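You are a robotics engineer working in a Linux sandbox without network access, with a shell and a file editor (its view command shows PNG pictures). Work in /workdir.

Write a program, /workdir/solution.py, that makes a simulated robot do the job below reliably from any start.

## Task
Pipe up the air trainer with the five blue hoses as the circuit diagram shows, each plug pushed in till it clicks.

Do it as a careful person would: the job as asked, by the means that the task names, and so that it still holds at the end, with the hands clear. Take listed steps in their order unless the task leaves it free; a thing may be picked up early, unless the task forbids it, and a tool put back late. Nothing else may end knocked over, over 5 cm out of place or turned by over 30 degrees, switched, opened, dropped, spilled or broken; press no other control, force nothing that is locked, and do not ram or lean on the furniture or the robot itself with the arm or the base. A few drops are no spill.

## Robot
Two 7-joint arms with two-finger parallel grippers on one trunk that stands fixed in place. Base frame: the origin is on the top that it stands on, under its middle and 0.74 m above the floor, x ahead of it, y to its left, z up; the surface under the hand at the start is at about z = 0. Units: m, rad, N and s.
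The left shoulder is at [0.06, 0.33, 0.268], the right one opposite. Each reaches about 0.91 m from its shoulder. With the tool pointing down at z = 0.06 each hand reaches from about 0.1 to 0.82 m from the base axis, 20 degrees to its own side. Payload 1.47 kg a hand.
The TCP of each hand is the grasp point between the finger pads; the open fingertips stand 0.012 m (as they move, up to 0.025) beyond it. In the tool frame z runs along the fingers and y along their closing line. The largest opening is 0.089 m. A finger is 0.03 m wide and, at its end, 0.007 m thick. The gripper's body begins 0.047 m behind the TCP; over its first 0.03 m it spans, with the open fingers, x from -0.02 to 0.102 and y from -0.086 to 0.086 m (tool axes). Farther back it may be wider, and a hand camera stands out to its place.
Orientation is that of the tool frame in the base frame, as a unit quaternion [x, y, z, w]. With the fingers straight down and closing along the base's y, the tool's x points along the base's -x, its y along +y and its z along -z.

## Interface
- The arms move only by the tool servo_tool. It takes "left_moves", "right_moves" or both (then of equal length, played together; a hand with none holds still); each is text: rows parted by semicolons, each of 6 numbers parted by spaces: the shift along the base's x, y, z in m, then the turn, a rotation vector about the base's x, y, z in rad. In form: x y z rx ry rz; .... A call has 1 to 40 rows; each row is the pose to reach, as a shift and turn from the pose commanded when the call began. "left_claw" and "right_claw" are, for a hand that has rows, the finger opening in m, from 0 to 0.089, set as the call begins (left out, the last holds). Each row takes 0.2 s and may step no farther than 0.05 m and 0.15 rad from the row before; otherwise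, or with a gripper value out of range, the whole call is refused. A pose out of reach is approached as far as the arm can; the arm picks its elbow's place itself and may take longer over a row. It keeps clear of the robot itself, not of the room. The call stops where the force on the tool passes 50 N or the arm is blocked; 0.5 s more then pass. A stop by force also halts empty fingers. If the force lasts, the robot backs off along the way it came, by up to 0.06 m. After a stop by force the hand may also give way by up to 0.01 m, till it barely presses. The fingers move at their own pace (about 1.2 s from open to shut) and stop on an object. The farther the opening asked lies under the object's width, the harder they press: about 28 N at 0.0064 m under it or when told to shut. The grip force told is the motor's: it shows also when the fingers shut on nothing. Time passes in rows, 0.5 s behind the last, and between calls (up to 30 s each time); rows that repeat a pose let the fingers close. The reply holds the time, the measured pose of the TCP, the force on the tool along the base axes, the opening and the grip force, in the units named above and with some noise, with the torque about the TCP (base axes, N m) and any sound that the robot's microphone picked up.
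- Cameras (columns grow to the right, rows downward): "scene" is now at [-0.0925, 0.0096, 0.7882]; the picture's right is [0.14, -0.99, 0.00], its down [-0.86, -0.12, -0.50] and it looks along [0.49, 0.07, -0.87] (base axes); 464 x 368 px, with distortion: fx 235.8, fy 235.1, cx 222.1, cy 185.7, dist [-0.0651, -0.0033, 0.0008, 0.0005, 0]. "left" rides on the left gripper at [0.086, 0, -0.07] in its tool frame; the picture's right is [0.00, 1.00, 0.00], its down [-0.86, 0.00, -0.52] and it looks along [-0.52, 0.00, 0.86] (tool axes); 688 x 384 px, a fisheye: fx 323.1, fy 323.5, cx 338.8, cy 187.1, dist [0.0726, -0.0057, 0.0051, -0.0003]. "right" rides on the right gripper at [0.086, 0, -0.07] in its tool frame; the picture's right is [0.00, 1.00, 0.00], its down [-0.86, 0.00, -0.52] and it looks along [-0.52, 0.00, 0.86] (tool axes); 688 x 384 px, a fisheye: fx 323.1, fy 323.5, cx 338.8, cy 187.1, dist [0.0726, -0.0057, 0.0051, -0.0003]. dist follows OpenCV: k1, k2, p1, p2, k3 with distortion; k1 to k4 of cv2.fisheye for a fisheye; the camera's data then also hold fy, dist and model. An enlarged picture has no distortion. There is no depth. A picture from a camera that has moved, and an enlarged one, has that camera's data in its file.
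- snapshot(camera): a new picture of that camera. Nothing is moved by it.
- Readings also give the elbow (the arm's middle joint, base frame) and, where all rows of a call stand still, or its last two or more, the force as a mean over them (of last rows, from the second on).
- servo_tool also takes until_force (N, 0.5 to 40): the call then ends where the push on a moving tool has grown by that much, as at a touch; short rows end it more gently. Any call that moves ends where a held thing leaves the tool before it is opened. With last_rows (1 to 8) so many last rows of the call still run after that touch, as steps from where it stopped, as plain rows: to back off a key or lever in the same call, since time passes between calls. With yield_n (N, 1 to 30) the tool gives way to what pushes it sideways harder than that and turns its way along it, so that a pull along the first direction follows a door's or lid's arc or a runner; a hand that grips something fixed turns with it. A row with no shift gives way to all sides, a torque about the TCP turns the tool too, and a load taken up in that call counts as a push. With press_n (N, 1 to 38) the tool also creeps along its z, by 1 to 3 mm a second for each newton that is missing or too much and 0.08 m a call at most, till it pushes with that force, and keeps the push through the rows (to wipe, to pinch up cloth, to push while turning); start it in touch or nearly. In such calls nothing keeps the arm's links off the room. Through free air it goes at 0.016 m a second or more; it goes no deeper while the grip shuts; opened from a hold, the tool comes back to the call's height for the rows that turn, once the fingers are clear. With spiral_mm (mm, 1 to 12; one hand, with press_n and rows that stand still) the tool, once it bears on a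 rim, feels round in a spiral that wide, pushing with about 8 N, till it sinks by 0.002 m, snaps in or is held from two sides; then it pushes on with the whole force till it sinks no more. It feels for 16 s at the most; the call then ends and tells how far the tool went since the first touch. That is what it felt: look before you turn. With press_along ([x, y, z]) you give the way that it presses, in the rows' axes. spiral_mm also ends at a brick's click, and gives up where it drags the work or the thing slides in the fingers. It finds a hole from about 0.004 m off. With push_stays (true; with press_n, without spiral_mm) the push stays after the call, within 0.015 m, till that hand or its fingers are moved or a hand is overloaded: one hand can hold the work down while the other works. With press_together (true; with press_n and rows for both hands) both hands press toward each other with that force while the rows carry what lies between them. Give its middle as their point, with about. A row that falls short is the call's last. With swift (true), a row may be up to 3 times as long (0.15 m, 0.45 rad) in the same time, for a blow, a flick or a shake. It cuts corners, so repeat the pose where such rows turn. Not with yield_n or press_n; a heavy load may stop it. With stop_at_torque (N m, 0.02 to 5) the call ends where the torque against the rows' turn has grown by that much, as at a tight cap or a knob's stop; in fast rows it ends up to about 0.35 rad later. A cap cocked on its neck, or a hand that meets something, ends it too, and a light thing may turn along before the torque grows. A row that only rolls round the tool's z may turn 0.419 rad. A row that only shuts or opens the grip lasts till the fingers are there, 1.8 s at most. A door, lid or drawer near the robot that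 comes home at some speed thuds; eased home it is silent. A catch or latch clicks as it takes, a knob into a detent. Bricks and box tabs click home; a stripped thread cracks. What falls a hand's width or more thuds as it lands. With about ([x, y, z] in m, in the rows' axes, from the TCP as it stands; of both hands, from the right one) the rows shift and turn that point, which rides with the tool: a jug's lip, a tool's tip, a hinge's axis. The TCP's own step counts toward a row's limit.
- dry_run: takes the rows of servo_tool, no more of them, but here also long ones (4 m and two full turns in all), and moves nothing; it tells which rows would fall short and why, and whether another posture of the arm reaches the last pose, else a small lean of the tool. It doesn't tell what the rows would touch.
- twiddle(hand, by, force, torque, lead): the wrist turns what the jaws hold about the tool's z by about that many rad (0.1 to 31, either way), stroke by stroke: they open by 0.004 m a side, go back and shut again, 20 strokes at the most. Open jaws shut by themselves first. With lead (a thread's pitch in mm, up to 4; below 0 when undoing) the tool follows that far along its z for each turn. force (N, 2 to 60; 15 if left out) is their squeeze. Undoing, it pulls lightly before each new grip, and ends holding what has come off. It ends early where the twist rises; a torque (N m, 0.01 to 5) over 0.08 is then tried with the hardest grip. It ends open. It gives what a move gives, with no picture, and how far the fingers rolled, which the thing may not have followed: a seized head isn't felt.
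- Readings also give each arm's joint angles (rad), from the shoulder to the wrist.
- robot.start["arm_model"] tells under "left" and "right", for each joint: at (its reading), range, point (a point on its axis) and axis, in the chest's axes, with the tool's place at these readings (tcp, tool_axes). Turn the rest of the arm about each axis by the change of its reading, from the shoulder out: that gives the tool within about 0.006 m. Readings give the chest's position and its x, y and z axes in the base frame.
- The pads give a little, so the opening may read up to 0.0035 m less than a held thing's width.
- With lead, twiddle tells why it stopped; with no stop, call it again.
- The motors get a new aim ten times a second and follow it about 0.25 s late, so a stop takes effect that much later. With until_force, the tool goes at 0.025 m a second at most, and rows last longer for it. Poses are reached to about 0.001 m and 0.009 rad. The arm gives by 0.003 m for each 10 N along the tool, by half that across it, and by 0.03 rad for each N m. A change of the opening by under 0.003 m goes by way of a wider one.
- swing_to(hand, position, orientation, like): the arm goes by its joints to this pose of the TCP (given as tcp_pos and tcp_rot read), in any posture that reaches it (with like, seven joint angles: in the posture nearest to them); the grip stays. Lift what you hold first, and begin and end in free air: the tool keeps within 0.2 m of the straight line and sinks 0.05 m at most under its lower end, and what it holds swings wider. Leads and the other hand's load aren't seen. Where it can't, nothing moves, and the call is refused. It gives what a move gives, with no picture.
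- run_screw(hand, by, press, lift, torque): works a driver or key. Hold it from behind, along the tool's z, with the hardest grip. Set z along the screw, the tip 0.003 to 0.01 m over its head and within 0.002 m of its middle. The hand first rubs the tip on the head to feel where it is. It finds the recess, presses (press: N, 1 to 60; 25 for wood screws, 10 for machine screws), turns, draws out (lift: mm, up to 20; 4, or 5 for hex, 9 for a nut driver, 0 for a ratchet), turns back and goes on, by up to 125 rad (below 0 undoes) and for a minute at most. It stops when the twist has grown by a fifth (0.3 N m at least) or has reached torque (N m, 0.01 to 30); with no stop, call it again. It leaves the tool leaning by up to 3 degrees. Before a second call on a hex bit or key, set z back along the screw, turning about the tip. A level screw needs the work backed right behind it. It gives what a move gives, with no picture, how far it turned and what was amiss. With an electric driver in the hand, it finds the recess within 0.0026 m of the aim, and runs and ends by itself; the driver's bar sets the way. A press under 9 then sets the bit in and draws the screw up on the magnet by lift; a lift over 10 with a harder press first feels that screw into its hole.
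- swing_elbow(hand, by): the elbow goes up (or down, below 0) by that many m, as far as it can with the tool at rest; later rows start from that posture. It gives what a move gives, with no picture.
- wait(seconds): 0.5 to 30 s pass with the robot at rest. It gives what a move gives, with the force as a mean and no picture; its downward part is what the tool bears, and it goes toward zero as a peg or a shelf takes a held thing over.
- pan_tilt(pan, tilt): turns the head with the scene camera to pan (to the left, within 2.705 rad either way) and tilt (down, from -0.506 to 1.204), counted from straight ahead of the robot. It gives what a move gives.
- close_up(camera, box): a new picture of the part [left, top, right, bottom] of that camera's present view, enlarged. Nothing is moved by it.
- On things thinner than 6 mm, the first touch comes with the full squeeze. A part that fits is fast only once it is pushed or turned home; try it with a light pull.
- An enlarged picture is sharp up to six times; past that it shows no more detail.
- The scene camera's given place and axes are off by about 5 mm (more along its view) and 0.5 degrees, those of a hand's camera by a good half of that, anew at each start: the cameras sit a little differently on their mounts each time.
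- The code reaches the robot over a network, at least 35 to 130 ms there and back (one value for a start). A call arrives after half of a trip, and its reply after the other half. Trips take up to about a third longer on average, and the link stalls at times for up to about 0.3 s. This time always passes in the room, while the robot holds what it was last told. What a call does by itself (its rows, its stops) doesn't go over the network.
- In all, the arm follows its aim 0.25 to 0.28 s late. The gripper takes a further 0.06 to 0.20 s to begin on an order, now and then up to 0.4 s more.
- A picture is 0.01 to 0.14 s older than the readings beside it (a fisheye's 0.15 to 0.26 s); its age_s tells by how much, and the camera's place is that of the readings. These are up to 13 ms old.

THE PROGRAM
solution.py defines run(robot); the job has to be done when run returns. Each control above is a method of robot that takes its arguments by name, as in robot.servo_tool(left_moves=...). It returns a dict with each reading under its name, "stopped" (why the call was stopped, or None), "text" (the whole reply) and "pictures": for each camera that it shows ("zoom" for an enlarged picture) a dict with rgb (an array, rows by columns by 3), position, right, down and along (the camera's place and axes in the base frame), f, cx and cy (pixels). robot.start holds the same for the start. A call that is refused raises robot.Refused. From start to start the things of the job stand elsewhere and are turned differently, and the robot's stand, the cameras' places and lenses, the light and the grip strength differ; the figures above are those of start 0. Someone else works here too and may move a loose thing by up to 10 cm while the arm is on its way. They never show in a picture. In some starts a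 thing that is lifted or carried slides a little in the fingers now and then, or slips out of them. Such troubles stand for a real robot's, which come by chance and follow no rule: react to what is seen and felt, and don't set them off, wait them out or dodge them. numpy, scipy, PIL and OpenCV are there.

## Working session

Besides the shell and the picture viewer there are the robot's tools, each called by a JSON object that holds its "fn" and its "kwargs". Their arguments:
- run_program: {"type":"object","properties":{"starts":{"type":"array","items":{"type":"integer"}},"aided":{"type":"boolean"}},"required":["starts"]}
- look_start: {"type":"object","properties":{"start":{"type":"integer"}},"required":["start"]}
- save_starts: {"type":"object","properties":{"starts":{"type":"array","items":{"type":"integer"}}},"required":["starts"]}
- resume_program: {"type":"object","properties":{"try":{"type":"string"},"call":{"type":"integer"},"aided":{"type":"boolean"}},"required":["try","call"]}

Start 0 reads:
time_s: 0.0
left_tcp_pos: [0.3923, 0.2456, 0.2739]
left_tcp_rot: [0.0, 1.0, 0.0, 0.0]
left_ft_force: [0.0, 0.8, 0.8]
left_torque: [0.01, -0.02, -0.04]
left_grip_width: 0.0885
left_grip_force: 0.1
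left_joint angles: [0.627, -0.485, -0.314, 2.344, -0.152, 1.265, -2.749]
left_elbow: [-0.0061, 0.397, 0.5502]
right_tcp_pos: [0.4381, -0.1492, 0.2645]
right_tcp_rot: [0.0, 1.0, 0.0, 0.0]
right_ft_force: [0.6, -0.1, 0.4]
right_torque: [0.03, 0.0, 0.02]
right_grip_width: 0.0888
right_grip_force: 0.0
right_joint angles: [1.456, -0.325, -0.902, 2.131, -0.269, 1.227, -2.47]
right_elbow: [0.0946, -0.3973, 0.5555]
chest position: [0.0001, -0.0002, 0.268]
chest axes: [[1.0, -0.0002, 0.0], [0.0002, 1.0, 0.0], [0.0, 0.0, 1.0]]
head pan, tilt: [0.14, 1.051]
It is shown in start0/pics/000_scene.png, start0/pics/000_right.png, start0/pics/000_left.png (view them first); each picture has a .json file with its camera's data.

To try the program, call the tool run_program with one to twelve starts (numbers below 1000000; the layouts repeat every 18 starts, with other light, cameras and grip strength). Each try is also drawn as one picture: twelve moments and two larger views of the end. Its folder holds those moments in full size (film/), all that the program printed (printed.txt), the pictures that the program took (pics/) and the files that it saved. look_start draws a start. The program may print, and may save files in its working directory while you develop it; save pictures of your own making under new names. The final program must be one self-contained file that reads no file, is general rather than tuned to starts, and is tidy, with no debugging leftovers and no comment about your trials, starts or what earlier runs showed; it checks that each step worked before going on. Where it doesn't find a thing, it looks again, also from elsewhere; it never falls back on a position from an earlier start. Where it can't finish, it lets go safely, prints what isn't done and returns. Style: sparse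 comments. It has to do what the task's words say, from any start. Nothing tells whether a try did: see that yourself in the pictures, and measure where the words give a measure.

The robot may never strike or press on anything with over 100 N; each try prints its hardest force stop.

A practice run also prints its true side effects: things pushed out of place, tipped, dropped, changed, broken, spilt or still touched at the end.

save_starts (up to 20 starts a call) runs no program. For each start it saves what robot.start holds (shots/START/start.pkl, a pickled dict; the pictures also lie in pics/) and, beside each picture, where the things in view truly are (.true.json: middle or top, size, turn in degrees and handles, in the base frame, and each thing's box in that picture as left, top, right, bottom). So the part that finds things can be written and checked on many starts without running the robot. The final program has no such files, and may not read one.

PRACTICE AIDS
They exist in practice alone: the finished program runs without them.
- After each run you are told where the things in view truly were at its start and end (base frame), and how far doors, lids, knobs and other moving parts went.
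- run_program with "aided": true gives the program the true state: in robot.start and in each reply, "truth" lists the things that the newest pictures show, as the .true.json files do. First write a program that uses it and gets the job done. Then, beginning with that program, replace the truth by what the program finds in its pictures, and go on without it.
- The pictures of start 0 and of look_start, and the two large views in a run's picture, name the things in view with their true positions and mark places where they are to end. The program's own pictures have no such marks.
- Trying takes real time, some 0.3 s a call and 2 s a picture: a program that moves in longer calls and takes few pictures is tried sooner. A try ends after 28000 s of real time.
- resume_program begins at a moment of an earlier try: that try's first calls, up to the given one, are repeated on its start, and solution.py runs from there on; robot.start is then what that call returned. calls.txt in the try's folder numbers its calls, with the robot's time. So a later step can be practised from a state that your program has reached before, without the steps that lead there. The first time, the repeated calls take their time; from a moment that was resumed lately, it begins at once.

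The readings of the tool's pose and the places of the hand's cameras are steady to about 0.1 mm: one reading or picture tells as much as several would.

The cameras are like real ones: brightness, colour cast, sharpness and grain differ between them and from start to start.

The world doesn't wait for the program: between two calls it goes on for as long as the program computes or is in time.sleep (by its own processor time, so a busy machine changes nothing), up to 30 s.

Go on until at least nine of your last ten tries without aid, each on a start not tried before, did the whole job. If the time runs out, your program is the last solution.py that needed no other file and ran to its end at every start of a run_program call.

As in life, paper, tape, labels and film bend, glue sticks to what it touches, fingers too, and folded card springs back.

```bash
cd /workdir; ls -laR . | head -50; for f in start0/pics/*.json; do echo $f; cat $f; echo; done; nproc; free -g; python3 -c "import cv2, scipy, numpy; print(cv2.__version__, scipy.__version__, numpy.__version__)"
```

```text
.:
total 16
drwxr-xr-x  4 agent agent 4096 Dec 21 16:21 .
drwxr-xr-x 22 root  root  4096 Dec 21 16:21 ..
drwxr-xr-x  2 agent agent 4096 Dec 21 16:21 pics
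drwxr-xr-x  3 agent agent 4096 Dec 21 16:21 start0

./pics:
total 8
drwxr-xr-x 2 agent agent 4096 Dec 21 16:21 .
drwxr-xr-x 4 agent agent 4096 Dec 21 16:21 ..

./start0:
total 12
drwxr-xr-x 3 agent agent 4096 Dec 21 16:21 .
drwxr-xr-x 4 agent agent 4096 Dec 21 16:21 ..
drwxr-xr-x 2 agent agent 4096 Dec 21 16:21 pics

./start0/pics:
total 888
drwxr-xr-x 2 agent agent   4096 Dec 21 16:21 .
drwxr-xr-x 3 agent agent   4096 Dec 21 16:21 ..
-rw-r--r-- 1 agent agent    274 Jan  1  1970 000_left.json
-rw-r--r-- 1 agent agent 329539 Jan  1  1970 000_left.png
-rw-r--r-- 1 agent agent    274 Jan  1  1970 000_right.json
-rw-r--r-- 1 agent agent 326603 Jan  1  1970 000_right.png
-rw-r--r-- 1 agent agent    278 Jan  1  1970 000_scene.json
-rw-r--r-- 1 agent agent 225804 Jan  1  1970 000_scene.png
start0/pics/000_left.json
{"position": [0.3057, 0.2456, 0.3431], "right": [0.0019, 1.0, -0.0008], "down": [0.8562, -0.0013, 0.5166], "along": [0.5166, -0.0017, -0.8562], "f": 323.1, "cx": 338.8, "cy": 187.1, "fy": 323.5, "dist": [0.0726, -0.0057, 0.0051, -0.0003], "model": "fisheye", "age_s": 0.183}
start0/pics/000_right.json
{"position": [0.3517, -0.1491, 0.3352], "right": [0.0016, 1.0, -0.0007], "down": [0.8564, -0.001, 0.5164], "along": [0.5164, -0.0014, -0.8564], "f": 323.1, "cx": 338.8, "cy": 187.1, "fy": 323.5, "dist": [0.0726, -0.0057, 0.0051, -0.0003], "model": "fisheye", "age_s": 0.228}
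start0/pics/000_scene.json
{"position": [-0.0925, 0.0096, 0.7882], "right": [0.1393, -0.9903, 0.0], "down": [-0.8596, -0.1209, -0.4964], "along": [0.4916, 0.0691, -0.8681], "f": 235.8, "cx": 222.1, "cy": 185.7, "fy": 235.1, "dist": [-0.0651, -0.0033, 0.0008, 0.0005, 0], "model": "radial", "age_s": 0.026}
2
               total        used        free      shared  buff/cache   available
Mem:               3           0           3           0           0           3
Swap:              0           0           0
4.12.0 1.16.1 2.3.5
```

View /workdir/start0/pics/000_scene.png

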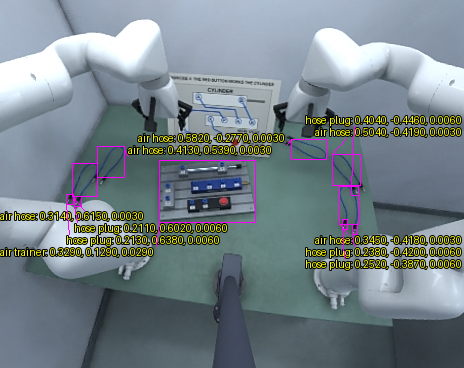

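View /workdir/start0/pics/000_right.png

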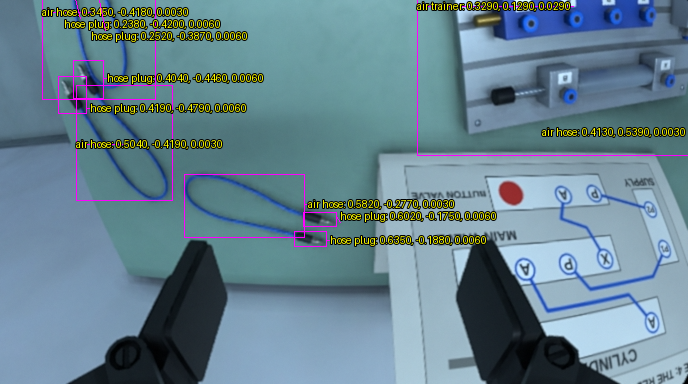

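View /workdir/start0/pics/000_left.png

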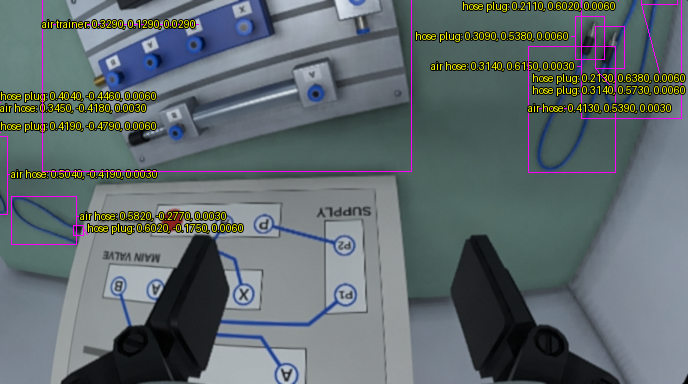

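{"fn": "save_starts", "kwargs": {"starts": [0,1,2,3,4,5,6,7,8,9,10,11,12,13,14,15,16,17]}}

```text
shots/0: start.pkl, pics/000_scene.true.json, pics/000_right.true.json, pics/000_left.true.json
shots/1: start.pkl, pics/000_scene.true.json, pics/000_right.true.json, pics/000_left.true.json
shots/2: start.pkl, pics/000_scene.true.json, pics/000_right.true.json, pics/000_left.true.json
shots/3: start.pkl, pics/000_scene.true.json, pics/000_right.true.json, pics/000_left.true.json
shots/4: start.pkl, pics/000_scene.true.json, pics/000_right.true.json, pics/000_left.true.json
shots/5: start.pkl, pics/000_scene.true.json, pics/000_right.true.json, pics/000_left.true.json
shots/6: start.pkl, pics/000_scene.true.json, pics/000_right.true.json, pics/000_left.true.json
shots/7: start.pkl, pics/000_scene.true.json, pics/000_right.true.json, pics/000_left.true.json
shots/8: start.pkl, pics/000_scene.true.json, pics/000_right.true.json, pics/000_left.true.json
shots/9: start.pkl, pics/000_scene.true.json, pics/000_right.true.json, pics/000_left.true.json
shots/10: start.pkl, pics/000_scene.true.json, pics/000_right.true.json, pics/000_left.true.json
shots/11: start.pkl, pics/000_scene.true.json, pics/000_right.true.json, pics/000_left.true.json
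shots/12: start.pkl, pics/000_scene.true.json, pics/000_right.true.json, pics/000_left.true.json
shots/13: start.pkl, pics/000_scene.true.json, pics/000_right.true.json, pics/000_left.true.json
shots/14: start.pkl, pics/000_scene.true.json, pics/000_right.true.json, pics/000_left.true.json
shots/15: start.pkl, pics/000_scene.true.json, pics/000_right.true.json, pics/000_left.true.json
shots/16: start.pkl, pics/000_scene.true.json, pics/000_right.true.json, pics/000_left.true.json
shots/17: start.pkl, pics/000_scene.true.json, pics/000_right.true.json, pics/000_left.true.json
```

{"fn": "look_start", "kwargs": {"start": 1}}

```text
time_s: 0.0
left_tcp_pos: [0.3819, 0.0869, 0.3215]
left_tcp_rot: [0.0, 1.0, 0.0, 0.0]
left_ft_force: [0.2, 0.2, -0.5]
left_torque: [0.04, 0.01, 0.0]
left_grip_width: 0.0889
left_grip_force: 0.1
left_joint angles: [0.649, -0.258, -0.003, 2.04, 0.0, 1.358, -2.494]
left_elbow: [0.0389, 0.3426, 0.5619]
right_tcp_pos: [0.1833, -0.7111, 0.2936]
right_tcp_rot: [0.0, 1.0, 0.0, 0.0]
right_ft_force: [0.0, -0.4, 0.9]
right_torque: [0.02, 0.02, 0.0]
right_grip_width: 0.0889
right_grip_force: 0.0
right_joint angles: [-1.15, -0.265, -0.094, 2.126, -0.026, 1.279, 1.908]
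right_elbow: [0.0445, -0.3083, 0.5662]
chest position: [-0.0001, 0.0003, 0.2679]
chest axes: [[1.0, -0.0002, 0.0], [0.0002, 1.0, 0.0], [0.0, 0.0, 1.0]]
head pan, tilt: [-0.042, 1.049]
pictures: runs/002_start1/pics/000_scene.png, runs/002_start1/pics/000_right.png, runs/002_start1/pics/000_left.png
```

```bash
cd /workdir; ls -R shots/0; cat shots/0/pics/000_scene.true.json; echo; python3 -c "
import pickle
d=pickle.load(open('shots/0/start.pkl','rb'))
for k,v in d.items():
    if k=='pictures':
        for c,p in v.items(): print(c,{a:(b.shape if a=='rgb' else b) for a,b in p.items()})
    else: print(k,repr(v))
"
```

```text
shots/0:
pics
start.pkl

shots/0/pics:
000_left.json
000_left.png
000_left.true.json
000_right.json
000_right.png
000_right.true.json
000_scene.json
000_scene.png
000_scene.true.json
{"time_s": 0.0, "things": [{"name": "air hose", "centre": [0.314, 0.615, 0.003], "corners": [[0.38, 0.631, 0.002], [0.234, 0.637, 0.006], [0.232, 0.601, 0.006], [0.379, 0.592, 0.002]], "top_z": 0.006, "box": [72, 163, 97, 196]}, {"name": "hose plug", "centre": [0.211, 0.602, 0.006], "size": [0.012, 0.01, 0.04], "yaw": 87.0, "tilt": 90, "foot_top_z": [0.0, 0.012], "box": [74, 196, 81, 206]}, {"name": "hose plug", "centre": [0.213, 0.638, 0.006], "size": [0.012, 0.01, 0.04], "yaw": -93.0, "tilt": 90, "foot_top_z": [0.0, 0.012], "box": [66, 194, 73, 204]}, {"name": "air hose", "centre": [0.413, 0.539, 0.003], "corners": [[0.48, 0.548, 0.002], [0.335, 0.57, 0.006], [0.329, 0.534, 0.006], [0.474, 0.51, 0.002]], "top_z": 0.006, "box": [97, 146, 124, 177]}, {"name": "hose plug", "centre": [0.309, 0.538, 0.006], "size": [0.012, 0.01, 0.04], "yaw": 81.0, "tilt": 90, "foot_top_z": [0.0, 0.012]}, {"name": "hose plug", "centre": [0.314, 0.573, 0.006], "size": [0.012, 0.01, 0.04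], "yaw": -99.0, "tilt": 90, "foot_top_z": [0.0, 0.012]}, {"name": "air hose", "centre": [0.345, -0.418, 0.003], "corners": [[0.413, -0.431, 0.002], [0.41, -0.397, 0.002], [0.271, -0.395, 0.006], [0.258, -0.428, 0.006]], "top_z": 0.006, "box": [339, 186, 358, 224]}, {"name": "hose plug", "centre": [0.238, -0.42, 0.006], "size": [0.012, 0.01, 0.04], "yaw": 68.0, "tilt": 90, "foot_top_z": [0.0, 0.012], "box": [352, 224, 357, 234]}, {"name": "hose plug", "centre": [0.252, -0.387, 0.006], "size": [0.012, 0.01, 0.04], "yaw": -112.0, "tilt": 90, "foot_top_z": [0.0, 0.012], "box": [342, 219, 347, 229]}, {"name": "air hose", "centre": [0.504, -0.419, 0.003], "corners": [[0.572, -0.409, 0.002], [0.555, -0.374, 0.002], [0.423, -0.437, 0.006], [0.438, -0.47, 0.006]], "top_z": 0.006, "box": [332, 154, 360, 185]}, {"name": "hose plug", "centre": [0.419, -0.479, 0.006], "size": [0.012, 0.01, 0.04], "yaw": 115.0, "tilt": 90, "foot_top_z": [0.0, 0.012]}, {"name": "hose plug", "centre": [0.404, -0.446, 0.006], "size": [0.012, 0.01, 0.04], "yaw": -67.0, "tilt": 90, "foot_top_z": [0.0, 0.012], "box": [351, 185, 358, 195]}, {"name": "air hose", "centre": [0.582, -0.277, 0.003], "corners": [[0.628, -0.207, 0.006], [0.594, -0.194, 0.006], [0.541, -0.331, 0.002], [0.577, -0.344, 0.002]], "top_z": 0.006, "box": [291, 139, 326, 159]}, {"name": "hose plug", "centre": [0.602, -0.175, 0.006], "size": [0.012, 0.01, 0.04], "yaw": -21.0, "tilt": 90, "foot_top_z": [0.0, 0.012]}, {"name": "hose plug", "centre": [0.635, -0.188, 0.006], "size": [0.012, 0.01, 0.04], "yaw": 159.0, "tilt": 90, "foot_top_z": [0.0, 0.012]}, {"name": "air trainer", "centre": [0.329, 0.129, 0.029], "size": [0.34, 0.23, 0.058], "yaw": -76.0, "tilt": 0, "foot_top_z": [0.0, 0.058], "box": [159, 160, 255, 222]}]}
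stopped None
text 'time_s: 0.0\nleft_tcp_pos: [0.3923, 0.2456, 0.2739]\nleft_tcp_rot: [0.0, 1.0, 0.0, 0.0]\nleft_ft_force: [0.0, 0.8, 0.8]\nleft_torque: [0.01, -0.02, -0.04]\nleft_grip_width: 0.0885\nleft_grip_force: 0.1\nleft_joint angles: [0.627, -0.485, -0.314, 2.344, -0.152, 1.265, -2.749]\nleft_elbow: [-0.0061, 0.397, 0.5502]\nright_tcp_pos: [0.4381, -0.1492, 0.2645]\nright_tcp_rot: [0.0, 1.0, 0.0, 0.0]\nright_ft_force: [0.6, -0.1, 0.4]\nright_torque: [0.03, 0.0, 0.02]\nright_grip_width: 0.0888\nright_grip_force: 0.0\nright_joint angles: [1.456, -0.325, -0.902, 2.131, -0.269, 1.227, -2.47]\nright_elbow: [0.0946, -0.3973, 0.5555]\nchest position: [0.0001, -0.0002, 0.268]\nchest axes: [[1.0, -0.0002, 0.0], [0.0002, 1.0, 0.0], [0.0, 0.0, 1.0]]\nhead pan, tilt: [0.14, 1.051]'
time_s 0.0
left_tcp_pos [0.3923, 0.2456, 0.2739]
left_tcp_rot [0.0, 1.0, 0.0, 0.0]
left_ft_force [0.0, 0.8, 0.8]
left_torque [0.01, -0.02, -0.04]
left_grip_width 0.0885
left_grip_force 0.1
left_joint angles [0.627, -0.485, -0.314, 2.344, -0.152, 1.265, -2.749]
left_elbow [-0.0061, 0.397, 0.5502]
right_tcp_pos [0.4381, -0.1492, 0.2645]
right_tcp_rot [0.0, 1.0, 0.0, 0.0]
right_ft_force [0.6, -0.1, 0.4]
right_torque [0.03, 0.0, 0.02]
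right_grip_width 0.0888
right_grip_force 0.0
right_joint angles [1.456, -0.325, -0.902, 2.131, -0.269, 1.227, -2.47]
right_elbow [0.0946, -0.3973, 0.5555]
chest position [0.0001, -0.0002, 0.268]
chest axes [[1.0, -0.0002, 0.0], [0.0002, 1.0, 0.0], [0.0, 0.0, 1.0]]
head pan, tilt [0.14, 1.051]
scene {'position': array([-0.0925,  0.0096,  0.7882]), 'right': array([ 0.1393, -0.9903,  0.    ]), 'down': array([-0.8596, -0.1209, -0.4964]), 'along': array([ 0.4916,  0.0691, -0.8681]), 'f': 235.8, 'cx': 222.1, 'cy': 185.7, 'fy': 235.1, 'dist': array([-0.0651, -0.0033,  0.0008,  0.0005,  0.    ]), 'model': 'radial', 'age_s': 0.026, 'rgb': (368, 464, 3)}
right {'position': array([ 0.3517, -0.1491,  0.3352]), 'right': array([ 1.6e-03,  1.0e+00, -7.0e-04]), 'down': array([ 0.8564, -0.001 ,  0.5164]), 'along': array([ 0.5164, -0.0014, -0.8564]), 'f': 323.1, 'cx': 338.8, 'cy': 187.1, 'fy': 323.5, 'dist': array([ 0.0726, -0.0057,  0.0051, -0.0003]), 'model': 'fisheye', 'age_s': 0.228, 'rgb': (384, 688, 3)}
left {'position': array([0.3057, 0.2456, 0.3431]), 'right': array([ 1.9e-03,  1.0e+00, -8.0e-04]), 'down': array([ 0.8562, -0.0013,  0.5166]), 'along': array([ 0.5166, -0.0017, -0.8562]), 'f': 323.1, 'cx': 338.8, 'cy': 187.1, 'fy': 323.5, 'dist': array([ 0.0726, -0.0057,  0.0051, -0.0003]), 'model': 'fisheye', 'age_s': 0.183, 'rgb': (384, 688, 3)}
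arm_model {'left': {'at': [0.6264, -0.4859, -0.31433, 2.34415, -0.15202, 1.26606, -2.74942], 'range': [[-3.05433, 3.05433], [-2.02458, 2.05949], [-3.05433, 3.05433], [-0.05236, 3.15905], [-3.05433, 3.05433], [-1.65806, 3.10669], [-3.05433, 3.05433]], 'point': [[0.06, 0.33, 0.0], [0.06, 0.33, 0.0], [-0.0508, 0.4102, 0.2591], [-0.0056, 0.3975, 0.2824], [0.3221, 0.2746, 0.2528], [0.3221, 0.2746, 0.2528], [0.3923, 0.2455, 0.1558]], 'axis': [[0.0, 0.0, -1.0], [0.5862, 0.8102, 0.0], [0.3783, -0.2737, -0.8843], [0.336, 0.9307, -0.1444], [-0.8815, 0.3647, 0.3], [0.3824, 0.924, 0.0], [0.0, 0.0, 1.0]], 'slides': [False, False, False, False, False, False, False], 'tcp': [0.3923, 0.2455, 0.006], 'tool_axes': [[-1.0, 0.0002, 0.0], [0.0002, 1.0, 0.0], [0.0, 0.0, -1.0]]}, 'right': {'at': [1.45543, -0.32376, -0.90199, 2.13105, -0.26826, 1.22732, -2.46947], 'range': [[-3.05433, 3.05433], [-2.02458, 2.05949], [-3.05433, 3.05433], [-0.05236, 3.15905], [-3.05433, 3.05433], [-1.65806, 3.10669], [-3.05433, 3.05433]], 'point': [[0.06, -0.33, 0.0], [0.06, -0.33, 0.0], [0.0493, -0.4226, 0.2778], [0.0937, -0.3967, 0.2882], [0.3786, -0.1964, 0.2432], [0.3786, -0.1964, 0.2432], [0.4381, -0.1491, 0.1462]], 'axis': [[0.0, 0.0, 1.0], [-0.9933, 0.1152, 0.0], [-0.0367, -0.3161, 0.948], [-0.5303, 0.8102, 0.2496], [0.737, 0.5861, -0.3367], [-0.6224, 0.7827, 0.0], [0.0, 0.0, -1.0]], 'slides': [False, False, False, False, False, False, False], 'tcp': [0.4381, -0.1491, -0.0036], 'tool_axes': [[-1.0, 0.0002, 0.0], [0.0002, 1.0, 0.0], [0.0, 0.0, -1.0]]}}
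```

```bash
cd /workdir; mkdir -p tmp; python3 -c "
import pickle,cv2,numpy as np
ims=[]
for s in range(18):
    d=pickle.load(open(f'shots/{s}/start.pkl','rb'))
    im=d['pictures']['scene']['rgb'][:,:,::-1].copy()
    cv2.putText(im,str(s),(5,25),0,0.8,(0,0,255),2)
    ims.append(im)
for k in range(2):
    g=np.vstack([np.hstack(ims[k*9+i*3:k*9+i*3+3]) for i in range(3)])
    cv2.imwrite(f'tmp/g{k}.png',g)
"
```

```text
(no output)
```

View /workdir/tmp/g0.png

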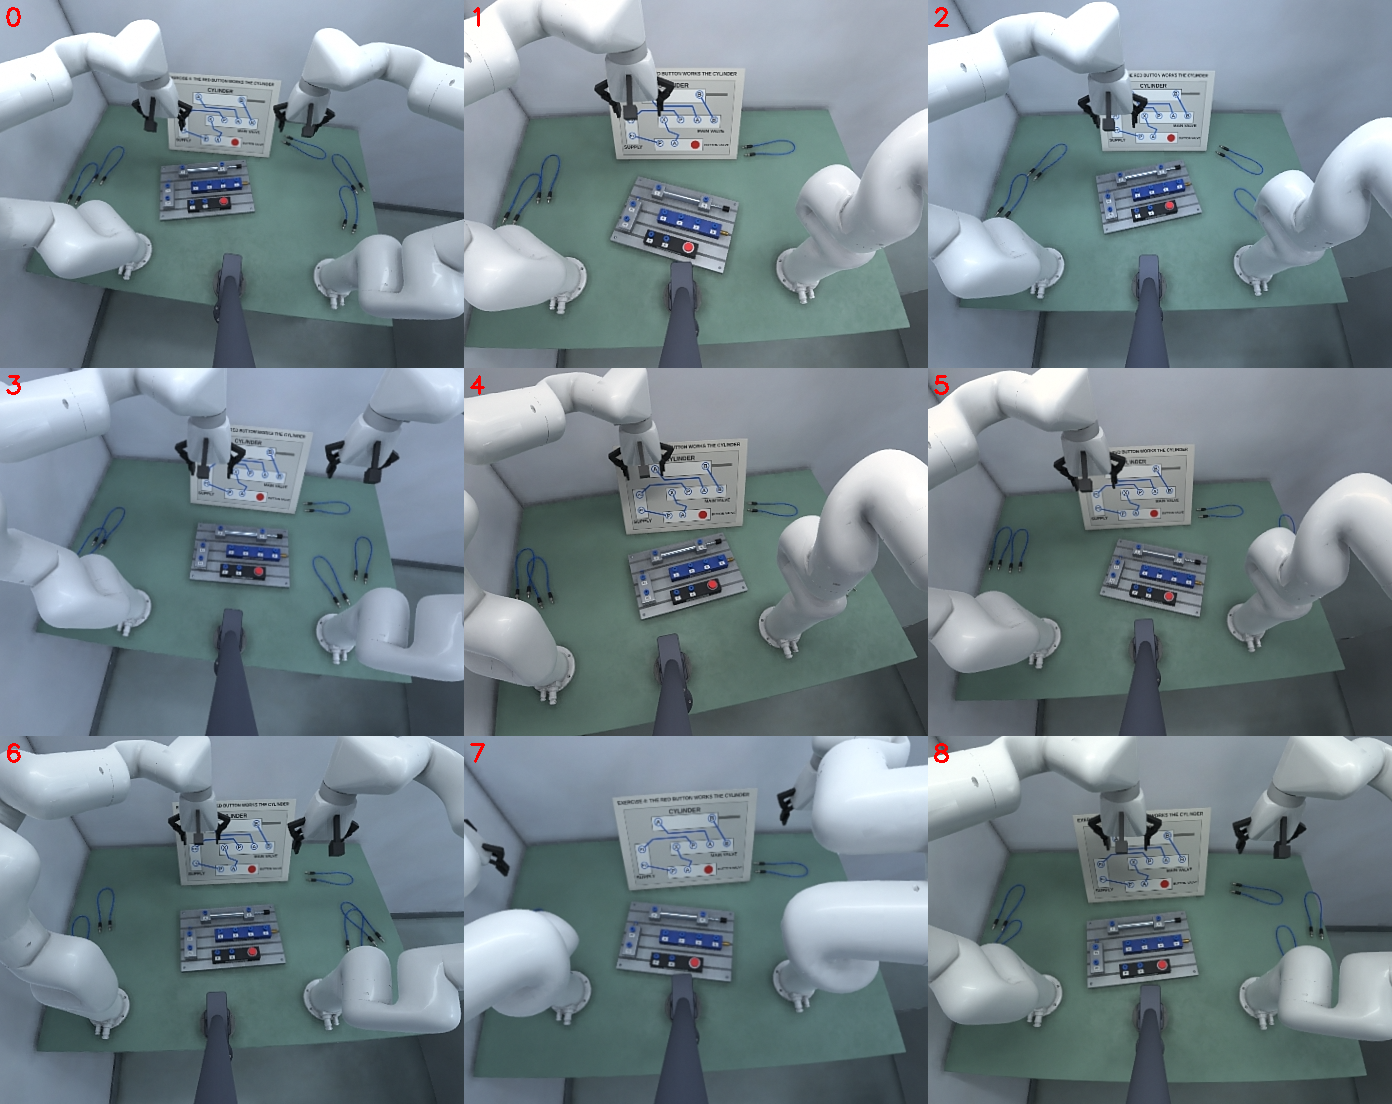

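View /workdir/tmp/g1.png

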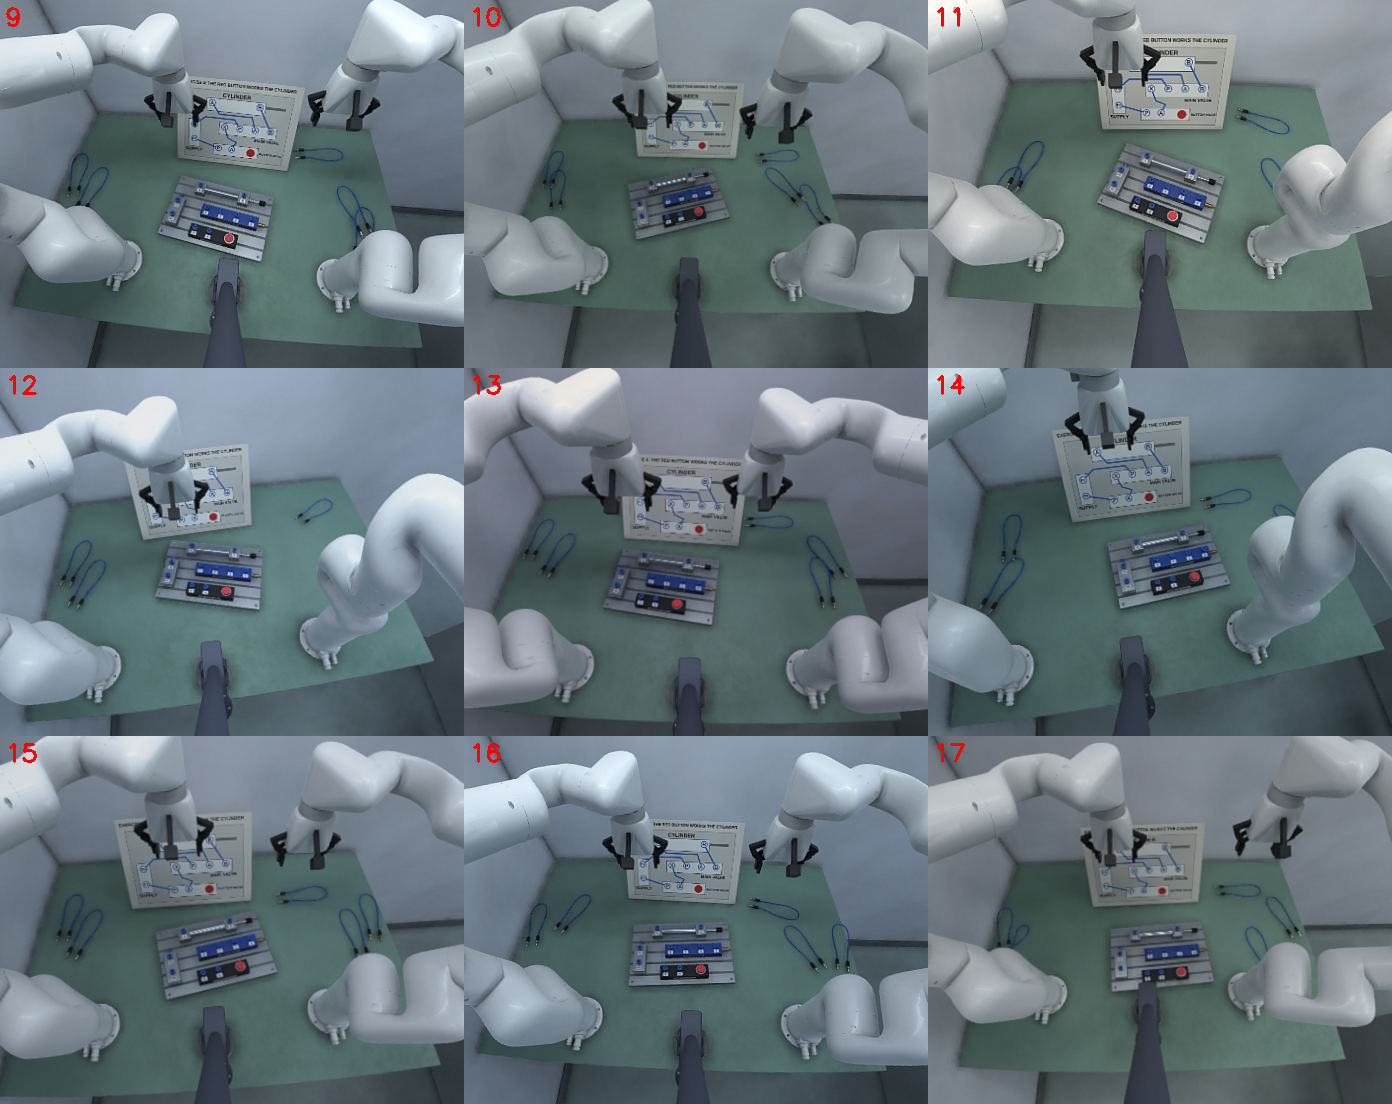

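```bash
cd /workdir; python3 -c "
import json,pickle
for s in range(18):
    d=pickle.load(open(f'shots/{s}/start.pkl','rb'))
    print('==',s,d['left_tcp_pos'],d['right_tcp_pos'],d['left_joint angles'],d['right_joint angles'],d['head pan, tilt'], d['chest position'])
    seen=set()
    for c in ['scene','left','right']:
        for t in json.load(open(f'shots/{s}/pics/000_{c}.true.json'))['things']:
            k=(t['name'],tuple(t['centre']))
            if k in seen: continue
            seen.add(k)
            if t['name']=='air hose': continue
            print('  ',t['name'][:9],t['centre'],t.get('yaw'),t.get('tilt'), t['size'] if t['name']!='hose plug' else '',end=';')
    print()
"
```

```text
== 0 [0.3923, 0.2456, 0.2739] [0.4381, -0.1492, 0.2645] [0.627, -0.485, -0.314, 2.344, -0.152, 1.265, -2.749] [1.456, -0.325, -0.902, 2.131, -0.269, 1.227, -2.47] [0.14, 1.051] [0.0001, -0.0002, 0.268]
   hose plug [0.211, 0.602, 0.006] 87.0 90 ;   hose plug [0.213, 0.638, 0.006] -93.0 90 ;   hose plug [0.309, 0.538, 0.006] 81.0 90 ;   hose plug [0.314, 0.573, 0.006] -99.0 90 ;   hose plug [0.238, -0.42, 0.006] 68.0 90 ;   hose plug [0.252, -0.387, 0.006] -112.0 90 ;   hose plug [0.419, -0.479, 0.006] 115.0 90 ;   hose plug [0.404, -0.446, 0.006] -67.0 90 ;   hose plug [0.602, -0.175, 0.006] -21.0 90 ;   hose plug [0.635, -0.188, 0.006] 159.0 90 ;   air train [0.329, 0.129, 0.029] -76.0 0 [0.34, 0.23, 0.058];
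== 1 [0.3819, 0.0869, 0.3215] [0.1833, -0.7111, 0.2936] [0.649, -0.258, -0.003, 2.04, 0.0, 1.358, -2.494] [-1.15, -0.265, -0.094, 2.126, -0.026, 1.279, 1.908] [-0.042, 1.049] [-0.0001, 0.0003, 0.2679]
   hose plug [0.245, 0.52, 0.006] 75.0 90 ;   hose plug [0.254, 0.555, 0.006] -105.0 90 ;   hose plug [0.324, 0.424, 0.006] 93.0 90 ;   hose plug [0.322, 0.461, 0.006] -88.0 90 ;   hose plug [0.135, -0.531, 0.006] 72.0 90 ;   hose plug [0.146, -0.497, 0.006] -107.0 90 ;   hose plug [0.206, -0.514, 0.006] 57.0 90 ;   hose plug [0.225, -0.483, 0.006] -123.0 90 ;   hose plug [0.466, -0.252, 0.006] 7.0 90 ;   hose plug [0.502, -0.248, 0.006] -173.0 90 ;   circuit d [0.553, 0.002, 0.133] -92.0 0 [0.42, 0.193, 0.265];
== 2 [0.3824, 0.0842, 0.3069] [0.1932, -0.7076, 0.3558] [0.833, -0.253, -0.161, 2.075, -0.042, 1.318, -2.454] [-1.204, -0.26, -0.024, 1.944, -0.007, 1.457, 1.916] [-0.012, 1.051] [-0.0001, -0.0001, 0.2679]
   hose plug [0.234, 0.503, 0.006] 62.0 90 ;   hose plug [0.251, 0.535, 0.006] -118.0 90 ;   hose plug [0.399, 0.425, 0.006] 58.0 90 ;   hose plug [0.418, 0.456, 0.006] -129.0 90 ;   hose plug [0.193, -0.434, 0.006] 121.0 90 ;   hose plug [0.174, -0.403, 0.006] -59.0 90 ;   hose plug [0.198, -0.55, 0.006] 81.0 90 ;   hose plug [0.204, -0.514, 0.006] -99.0 90 ;   hose plug [0.498, -0.289, 0.006] -35.0 90 ;   hose plug [0.528, -0.31, 0.006] 145.0 90 ;   air train [0.316, 0.005, 0.029] -78.0 0 [0.34, 0.23, 0.058];
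== 3 [0.3785, 0.1015, 0.3227] [0.3888, -0.2506, 0.35] [0.864, -0.304, -0.204, 2.072, -0.063, 1.367, -2.461] [1.316, -0.721, -0.723, 2.112, -0.452, 1.607, -2.428] [0.131, 1.103] [0.0001, -0.0, 0.268]
   hose plug [0.173, 0.568, 0.006] 75.0 90 ;   hose plug [0.183, 0.603, 0.006] -106.0 90 ;   hose plug [0.279, 0.511, 0.006] 80.0 90 ;   hose plug [0.285, 0.547, 0.006] 63.0 89 ;   hose plug [0.177, -0.374, 0.006] 116.0 90 ;   hose plug [0.162, -0.342, 0.006] -64.0 90 ;   hose plug [0.262, -0.451, 0.006] 77.0 90 ;   hose plug [0.27, -0.416, 0.006] -103.0 90 ;   hose plug [0.533, -0.259, 0.006] 8.0 90 ;   hose plug [0.569, -0.254, 0.006] -172.0 90 ;   air train [0.302, -0.006, 0.029] -88.0 0 [0.34, 0.23, 0.058];
== 4 [0.5003, -0.0073, 0.2573] [0.0896, -0.7294, 0.3501] [0.354, 0.286, 0.349, 1.613, -0.101, 1.26, -2.421] [-1.45, -0.262, -0.038, 1.963, -0.01, 1.44, 1.655] [-0.187, 1.037] [-0.0001, -0.0001, 0.2678]
   hose plug [0.308, 0.419, 0.006] -83.0 90 ;   hose plug [0.304, 0.456, 0.006] -86.0 90 ;   hose plug [0.274, 0.344, 0.006] 109.0 90 ;   hose plug [0.263, 0.378, 0.006] -69.0 90 ;   hose plug [0.14, -0.611, 0.006] 112.0 90 ;   hose plug [0.127, -0.578, 0.006] -68.0 90 ;   hose plug [0.226, -0.59, 0.006] 114.0 90 ;   hose plug [0.212, -0.557, 0.006] -67.0 90 ;   hose plug [0.5, -0.384, 0.006] -15.0 90 ;   hose plug [0.535, -0.393, 0.006] 165.0 90 ;   circuit d [0.551, -0.126, 0.133] -95.0 0 [0.42, 0.193, 0.265];
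== 5 [0.3782, 0.1017, 0.3372] [0.1741, -0.7139, 0.2897] [0.761, -0.297, -0.117, 2.03, -0.035, 1.407, -2.487] [-1.251, -0.264, -0.028, 2.136, -0.007, 1.269, 1.866] [-0.07, 1.063] [0.0, 0.0001, 0.268]
   hose plug [0.335, 0.527, 0.006] 89.0 90 ;   hose plug [0.335, 0.563, 0.006] -91.0 90 ;   hose plug [0.32, 0.444, 0.006] 94.0 90 ;   hose plug [0.318, 0.48, 0.006] -86.0 90 ;   hose plug [0.13, -0.538, 0.006] 72.0 90 ;   hose plug [0.141, -0.503, 0.006] -108.0 90 ;   hose plug [0.315, -0.584, 0.006] 80.0 91 ;   hose plug [0.321, -0.548, 0.006] 72.0 90 ;   hose plug [0.497, -0.265, 0.006] 3.0 90 ;   hose plug [0.533, -0.264, 0.006] -178.0 90 ;   circuit d [0.56, -0.001, 0.133] -91.0 0 [0.42, 0.193, 0.265];
== 6 [0.4911, 0.0324, 0.2604] [0.3791, -0.2652, 0.3277] [0.183, 0.18, 0.459, 1.749, -0.084, 1.232, -2.478] [1.272, -0.789, -0.717, 2.208, -0.485, 1.58, -2.426] [-0.051, 1.056] [0.0, -0.0001, 0.268]
   hose plug [0.222, 0.439, 0.006] 102.0 90 ;   hose plug [0.345, 0.374, 0.006] 100.0 90 ;   hose plug [0.338, 0.41, 0.006] -80.0 90 ;   hose plug [0.194, -0.5, 0.006] 81.0 90 ;   hose plug [0.235, -0.456, 0.006] 78.0 90 ;   hose plug [0.263, -0.584, 0.006] 115.0 90 ;   hose plug [0.247, -0.552, 0.006] 106.0 90 ;   hose plug [0.525, -0.387, 0.006] -5.0 90 ;   hose plug [0.561, -0.39, 0.006] 175.0 90 ;   circuit d [0.613, -0.082, 0.133] -89.0 0 [0.42, 0.193, 0.265];   air train [0.285, -0.053, 0.029] -87.0 0 [0.34, 0.23, 0.058];
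== 7 [0.3161, 0.474, 0.2662] [0.4179, -0.3324, 0.2874] [-0.988, -0.695, 0.372, 2.487, 0.243, 1.323, 2.384] [-1.014, -0.632, 0.785, 2.246, 0.438, 1.391, 2.723] [-0.054, 1.126] [-0.0001, -0.0001, 0.268]
   hose plug [0.128, 0.518, 0.006] 55.0 90 ;   hose plug [0.15, 0.547, 0.006] 52.0 90 ;   hose plug [0.18, 0.424, 0.006] -75.0 90 ;   hose plug [0.167, 0.455, 0.006] 90.0 90 ;   hose plug [0.08, -0.459, 0.006] 86.0 90 ;   hose plug [0.083, -0.423, 0.006] -94.0 90 ;   hose plug [0.081, -0.584, 0.006] 83.0 90 ;   hose plug [0.085, -0.548, 0.006] -97.0 90 ;   hose plug [0.453, -0.295, 0.006] -5.0 90 ;   hose plug [0.489, -0.298, 0.006] 174.0 90 ;   circuit d [0.503, -0.039, 0.133] -88.0 0 [0.42, 0.193, 0.265];
== 8 [0.3865, 0.0632, 0.3025] [0.3745, -0.2713, 0.3084] [0.805, -0.195, -0.108, 2.033, -0.023, 1.302, -2.438] [1.246, -0.822, -0.724, 2.278, -0.508, 1.545, -2.424] [0.0, 1.101] [0.0, 0.0, 0.2677]
   hose plug [0.293, 0.511, 0.006] -101.0 90 ;   hose plug [0.299, 0.547, 0.006] -100.0 90 ;   hose plug [0.166, 0.489, 0.006] 118.0 90 ;   hose plug [0.149, 0.521, 0.006] -63.0 90 ;   hose plug [0.13, -0.475, 0.006] 90.0 90 ;   hose plug [0.13, -0.439, 0.006] -90.0 90 ;   hose plug [0.273, -0.588, 0.006] 78.0 90 ;   hose plug [0.281, -0.552, 0.006] 79.0 90 ;   hose plug [0.441, -0.307, 0.006] -15.0 90 ;   hose plug [0.476, -0.317, 0.006] 165.0 90 ;   circuit d [0.503, 0.025, 0.133] -85.0 0 [0.42, 0.193, 0.265];
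== 9 [0.4272, 0.1781, 0.2543] [0.3949, -0.2416, 0.3201] [0.674, -0.267, -0.257, 2.234, -0.073, 1.168, -2.688] [1.312, -0.698, -0.754, 2.183, -0.457, 1.513, -2.424] [0.093, 1.04] [-0.0001, 0.0001, 0.2681]
   hose plug [0.288, 0.565, 0.006] 102.0 90 ;   hose plug [0.281, 0.6, 0.006] -78.0 90 ;   hose plug [0.221, 0.51, 0.006] 82.0 90 ;   hose plug [0.226, 0.546, 0.006] -98.0 90 ;   hose plug [0.139, -0.432, 0.006] 70.0 90 ;   hose plug [0.151, -0.398, 0.006] 71.0 90 ;   hose plug [0.234, -0.462, 0.006] 107.0 90 ;   hose plug [0.223, -0.428, 0.006] -77.0 90 ;   hose plug [0.512, -0.246, 0.006] 6.0 90 ;   hose plug [0.548, -0.242, 0.006] -174.0 90 ;   circuit d [0.55, 0.012, 0.133] -93.0 0 [0.42, 0.193, 0.265];
== 10 [0.3748, 0.1142, 0.3473] [0.3392, -0.1954, 0.3506] [0.885, -0.337, -0.232, 2.028, -0.077, 1.442, -2.468] [1.093, -0.649, -0.44, 2.196, -0.26, 1.548, -2.402] [0.04, 1.031] [-0.0001, -0.0001, 0.268]
   hose plug [0.372, 0.562, 0.006] -79.0 90 ;   hose plug [0.368, 0.597, 0.006] -85.0 90 ;   hose plug [0.277, 0.497, 0.006] 106.0 90 ;   hose plug [0.267, 0.532, 0.006] -74.0 90 ;   hose plug [0.34, -0.434, 0.006] 125.0 90 ;   hose plug [0.32, -0.404, 0.006] -56.0 90 ;   hose plug [0.243, -0.52, 0.006] 127.0 90 ;   hose plug [0.222, -0.491, 0.006] -54.0 90 ;   hose plug [0.51, -0.3, 0.006] 10.0 90 ;   hose plug [0.546, -0.294, 0.006] -170.0 90 ;   air train [0.309, 0.051, 0.029] -74.0 0 [0.34, 0.23, 0.058];
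== 11 [0.3821, 0.0864, 0.3148] [0.1788, -0.7124, 0.3359] [0.649, -0.257, 0.0, 2.058, 0.0, 1.34, -2.494] [-1.157, -0.267, -0.096, 2.007, -0.026, 1.401, 1.895] [0.038, 1.152] [0.0001, -0.0001, 0.2682]
   hose plug [0.128, 0.516, 0.006] 67.0 90 ;   hose plug [0.143, 0.549, 0.006] -114.0 90 ;   hose plug [0.228, 0.442, 0.006] 74.0 90 ;   hose plug [0.238, 0.476, 0.006] 54.0 89 ;   hose plug [0.191, -0.432, 0.006] 106.0 90 ;   hose plug [0.181, -0.397, 0.006] -74.0 90 ;   hose plug [0.202, -0.51, 0.006] 61.0 90 ;   hose plug [0.219, -0.479, 0.006] -119.0 90 ;   hose plug [0.521, -0.296, 0.006] -20.0 90 ;   hose plug [0.555, -0.308, 0.006] 160.0 90 ;   circuit d [0.557, -0.013, 0.133] -88.0 0 [0.42, 0.193, 0.265];
== 12 [0.389, 0.0438, 0.2796] [0.1519, -0.7197, 0.2884] [0.702, -0.14, 0.012, 2.044, 0.002, 1.237, -2.428] [-1.346, -0.264, 0.007, 2.14, 0.002, 1.265, 1.801] [-0.14, 1.004] [-0.0, -0.0001, 0.268]
   hose plug [0.359, 0.461, 0.006] 76.0 90 ;   hose plug [0.368, 0.496, 0.006] -105.0 90 ;   hose plug [0.269, 0.419, 0.006] 67.0 90 ;   hose plug [0.283, 0.452, 0.006] -114.0 90 ;   hose plug [0.186, -0.515, 0.006] -88.0 90 ;   hose plug [0.194, -0.436, 0.006] -111.0 90 ;   hose plug [0.211, -0.605, 0.006] 121.0 90 ;   hose plug [0.178, -0.568, 0.006] -61.0 90 ;   hose plug [0.504, -0.421, 0.006] 29.0 90 ;   hose plug [0.535, -0.404, 0.006] -151.0 90 ;   air train [0.327, -0.03, 0.029] -105.0 0 [0.34, 0.23, 0.058];
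== 13 [0.3607, 0.1519, 0.3421] [0.434, -0.1603, 0.2802] [1.075, -0.487, -0.414, 2.129, -0.19, 1.464, -2.416] [1.449, -0.38, -0.885, 2.117, -0.305, 1.285, -2.452] [0.026, 0.972] [-0.0, 0.0001, 0.268]
   hose plug [0.435, 0.57, 0.006] 84.0 90 ;   hose plug [0.438, 0.606, 0.006] -96.0 90 ;   hose plug [0.363, 0.483, 0.006] 76.0 90 ;   hose plug [0.372, 0.518, 0.006] -104.0 90 ;   hose plug [0.27, -0.457, 0.006] 88.0 90 ;   hose plug [0.272, -0.421, 0.006] -92.0 90 ;   hose plug [0.383, -0.525, 0.006] 110.0 90 ;   hose plug [0.374, -0.487, 0.006] 104.0 89 ;   hose plug [0.588, -0.221, 0.006] 4.0 90 ;   hose plug [0.624, -0.219, 0.006] -176.0 90 ;   circuit d [0.6, 0.034, 0.133] -94.0 0 [0.42, 0.193, 0.265];
== 14 [0.4626, -0.0115, 0.3531] [0.0999, -0.7286, 0.3385] [0.452, 0.188, 0.29, 1.457, -0.054, 1.503, -2.402] [-1.438, -0.265, -0.028, 2.0, -0.007, 1.407, 1.677] [-0.168, 1.049] [0.0, 0.0001, 0.2682]
   hose plug [0.239, 0.397, 0.006] 61.0 90 ;   hose plug [0.257, 0.428, 0.006] -119.0 90 ;   hose plug [0.414, 0.343, 0.007] -140.0 91 ;   hose plug [0.414, 0.38, 0.006] -90.0 90 ;   hose plug [0.23, -0.619, 0.006] 86.0 90 ;   hose plug [0.232, -0.583, 0.006] -94.0 90 ;   hose plug [0.331, -0.676, 0.006] 116.0 90 ;   hose plug [0.315, -0.643, 0.006] -63.0 90 ;   hose plug [0.513, -0.339, 0.006] 9.0 90 ;   hose plug [0.548, -0.333, 0.006] -172.0 90 ;   circuit d [0.616, -0.058, 0.133] -89.0 0 [0.42, 0.193, 0.265];
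== 15 [0.3867, 0.0625, 0.3389] [0.3934, -0.2434, 0.2812] [0.634, -0.194, 0.047, 1.93, 0.01, 1.401, -2.464] [1.304, -0.719, -0.796, 2.293, -0.497, 1.419, -2.41] [-0.058, 1.03] [0.0002, 0.0001, 0.2681]
   hose plug [0.357, 0.475, 0.006] 88.0 90 ;   hose plug [0.359, 0.511, 0.006] -93.0 90 ;   hose plug [0.285, 0.428, 0.006] 73.0 90 ;   hose plug [0.296, 0.462, 0.006] -107.0 90 ;   hose plug [0.23, -0.505, 0.006] 91.0 90 ;   hose plug [0.229, -0.469, 0.006] -89.0 90 ;   hose plug [0.29, -0.571, 0.006] 80.0 90 ;   hose plug [0.296, -0.535, 0.006] -100.0 90 ;   hose plug [0.448, -0.263, 0.006] 8.0 90 ;   hose plug [0.484, -0.259, 0.006] -173.0 90 ;   circuit d [0.553, 0.06, 0.133] -89.0 0 [0.42, 0.193, 0.265];
== 16 [0.4341, 0.1606, 0.2883] [0.4091, -0.2166, 0.3041] [0.693, -0.236, -0.241, 2.108, -0.059, 1.264, -2.665] [1.374, -0.616, -0.81, 2.176, -0.436, 1.433, -2.412] [0.033, 0.997] [-0.0, -0.0, 0.2681]
   hose plug [0.317, 0.566, 0.006] 101.0 90 ;   hose plug [0.31, 0.601, 0.006] -79.0 90 ;   hose plug [0.365, 0.478, 0.006] 69.0 90 ;   hose plug [0.378, 0.512, 0.006] -111.0 90 ;   hose plug [0.264, -0.444, 0.006] 117.0 90 ;   hose plug [0.247, -0.412, 0.006] -63.0 90 ;   hose plug [0.255, -0.53, 0.006] 76.0 90 ;   hose plug [0.263, -0.495, 0.006] -104.0 90 ;   hose plug [0.497, -0.228, 0.006] -16.0 90 ;   hose plug [0.532, -0.238, 0.006] 164.0 90 ;   circuit d [0.61, 0.047, 0.133] -92.0 0 [0.42, 0.193, 0.265];
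== 17 [0.383, 0.0816, 0.2988] [0.3568, -0.2947, 0.351] [0.731, -0.243, -0.068, 2.091, -0.017, 1.293, -2.471] [1.271, -0.911, -0.67, 2.189, -0.52, 1.719, -2.409] [-0.023, 1.077] [-0.0, -0.0002, 0.2679]
   hose plug [0.241, 0.513, 0.006] -76.0 90 ;   hose plug [0.231, 0.547, 0.006] -75.0 90 ;   hose plug [0.168, 0.49, 0.006] 113.0 90 ;   hose plug [0.154, 0.523, 0.006] -66.0 90 ;   hose plug [0.131, -0.447, 0.006] 101.0 90 ;   hose plug [0.124, -0.411, 0.006] -79.0 90 ;   hose plug [0.277, -0.58, 0.006] 107.0 90 ;   hose plug [0.266, -0.545, 0.006] -73.0 90 ;   hose plug [0.456, -0.304, 0.006] 1.0 90 ;   hose plug [0.492, -0.303, 0.006] -180.0 90 ;   circuit d [0.504, 0.006, 0.133] -88.0 0 [0.42, 0.193, 0.265];
```

```bash
cd /workdir; cat > solution.py <<'EOF'
import numpy as np
from scipy.spatial.transform import Rotation as Rot

def run(robot):
    s = robot.start
    print(s['text'])
    r = robot.swing_to(hand='left', position=[0.3,0.5,0.3], orientation=[0,1,0,0])
    print(r['text'])
    r = robot.swing_to(hand='right', position=[0.3,-0.5,0.3], orientation=[0,1,0,0])
    print(r['text'])
    r = robot.snapshot(camera='scene')
    print(r['text'])
    r = robot.close_up(camera='scene', box=[160,65,290,165])
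    print(r['text'], {k:(v.shape if k=='rgb' else v) for k,v in r['pictures']['zoom'].items()})
    r = robot.close_up(camera='scene', box=[150,150,270,235])
    r = robot.close_up(camera='scene', box=[285,130,335,170])
    r = robot.swing_to(hand='left', position=[0.33,0.13,0.2], orientation=[0,1,0,0])
    r = robot.snapshot(camera='left')
    r = robot.close_up(camera='left', box=[200,0,480,200])
    print(r['text'], {k:(v.shape if k=='rgb' else v) for k,v in r['pictures']['zoom'].items()})
    r = robot.swing_to(hand='right', position=[0.27,-0.40,0.08], orientation=[0,1,0,0])
    r = robot.snapshot(camera='right')
    r = robot.close_up(camera='right', box=[260,20,420,180])
    r = robot.servo_tool(right_moves='0 0 -0.04 0 0 0; 0 0 -0.04 0 0 0', right_claw=0.03)
    print(r['text'], list(r['pictures']))
    r = robot.snapshot(camera='right')
EOF
```

```text
(no output)
```

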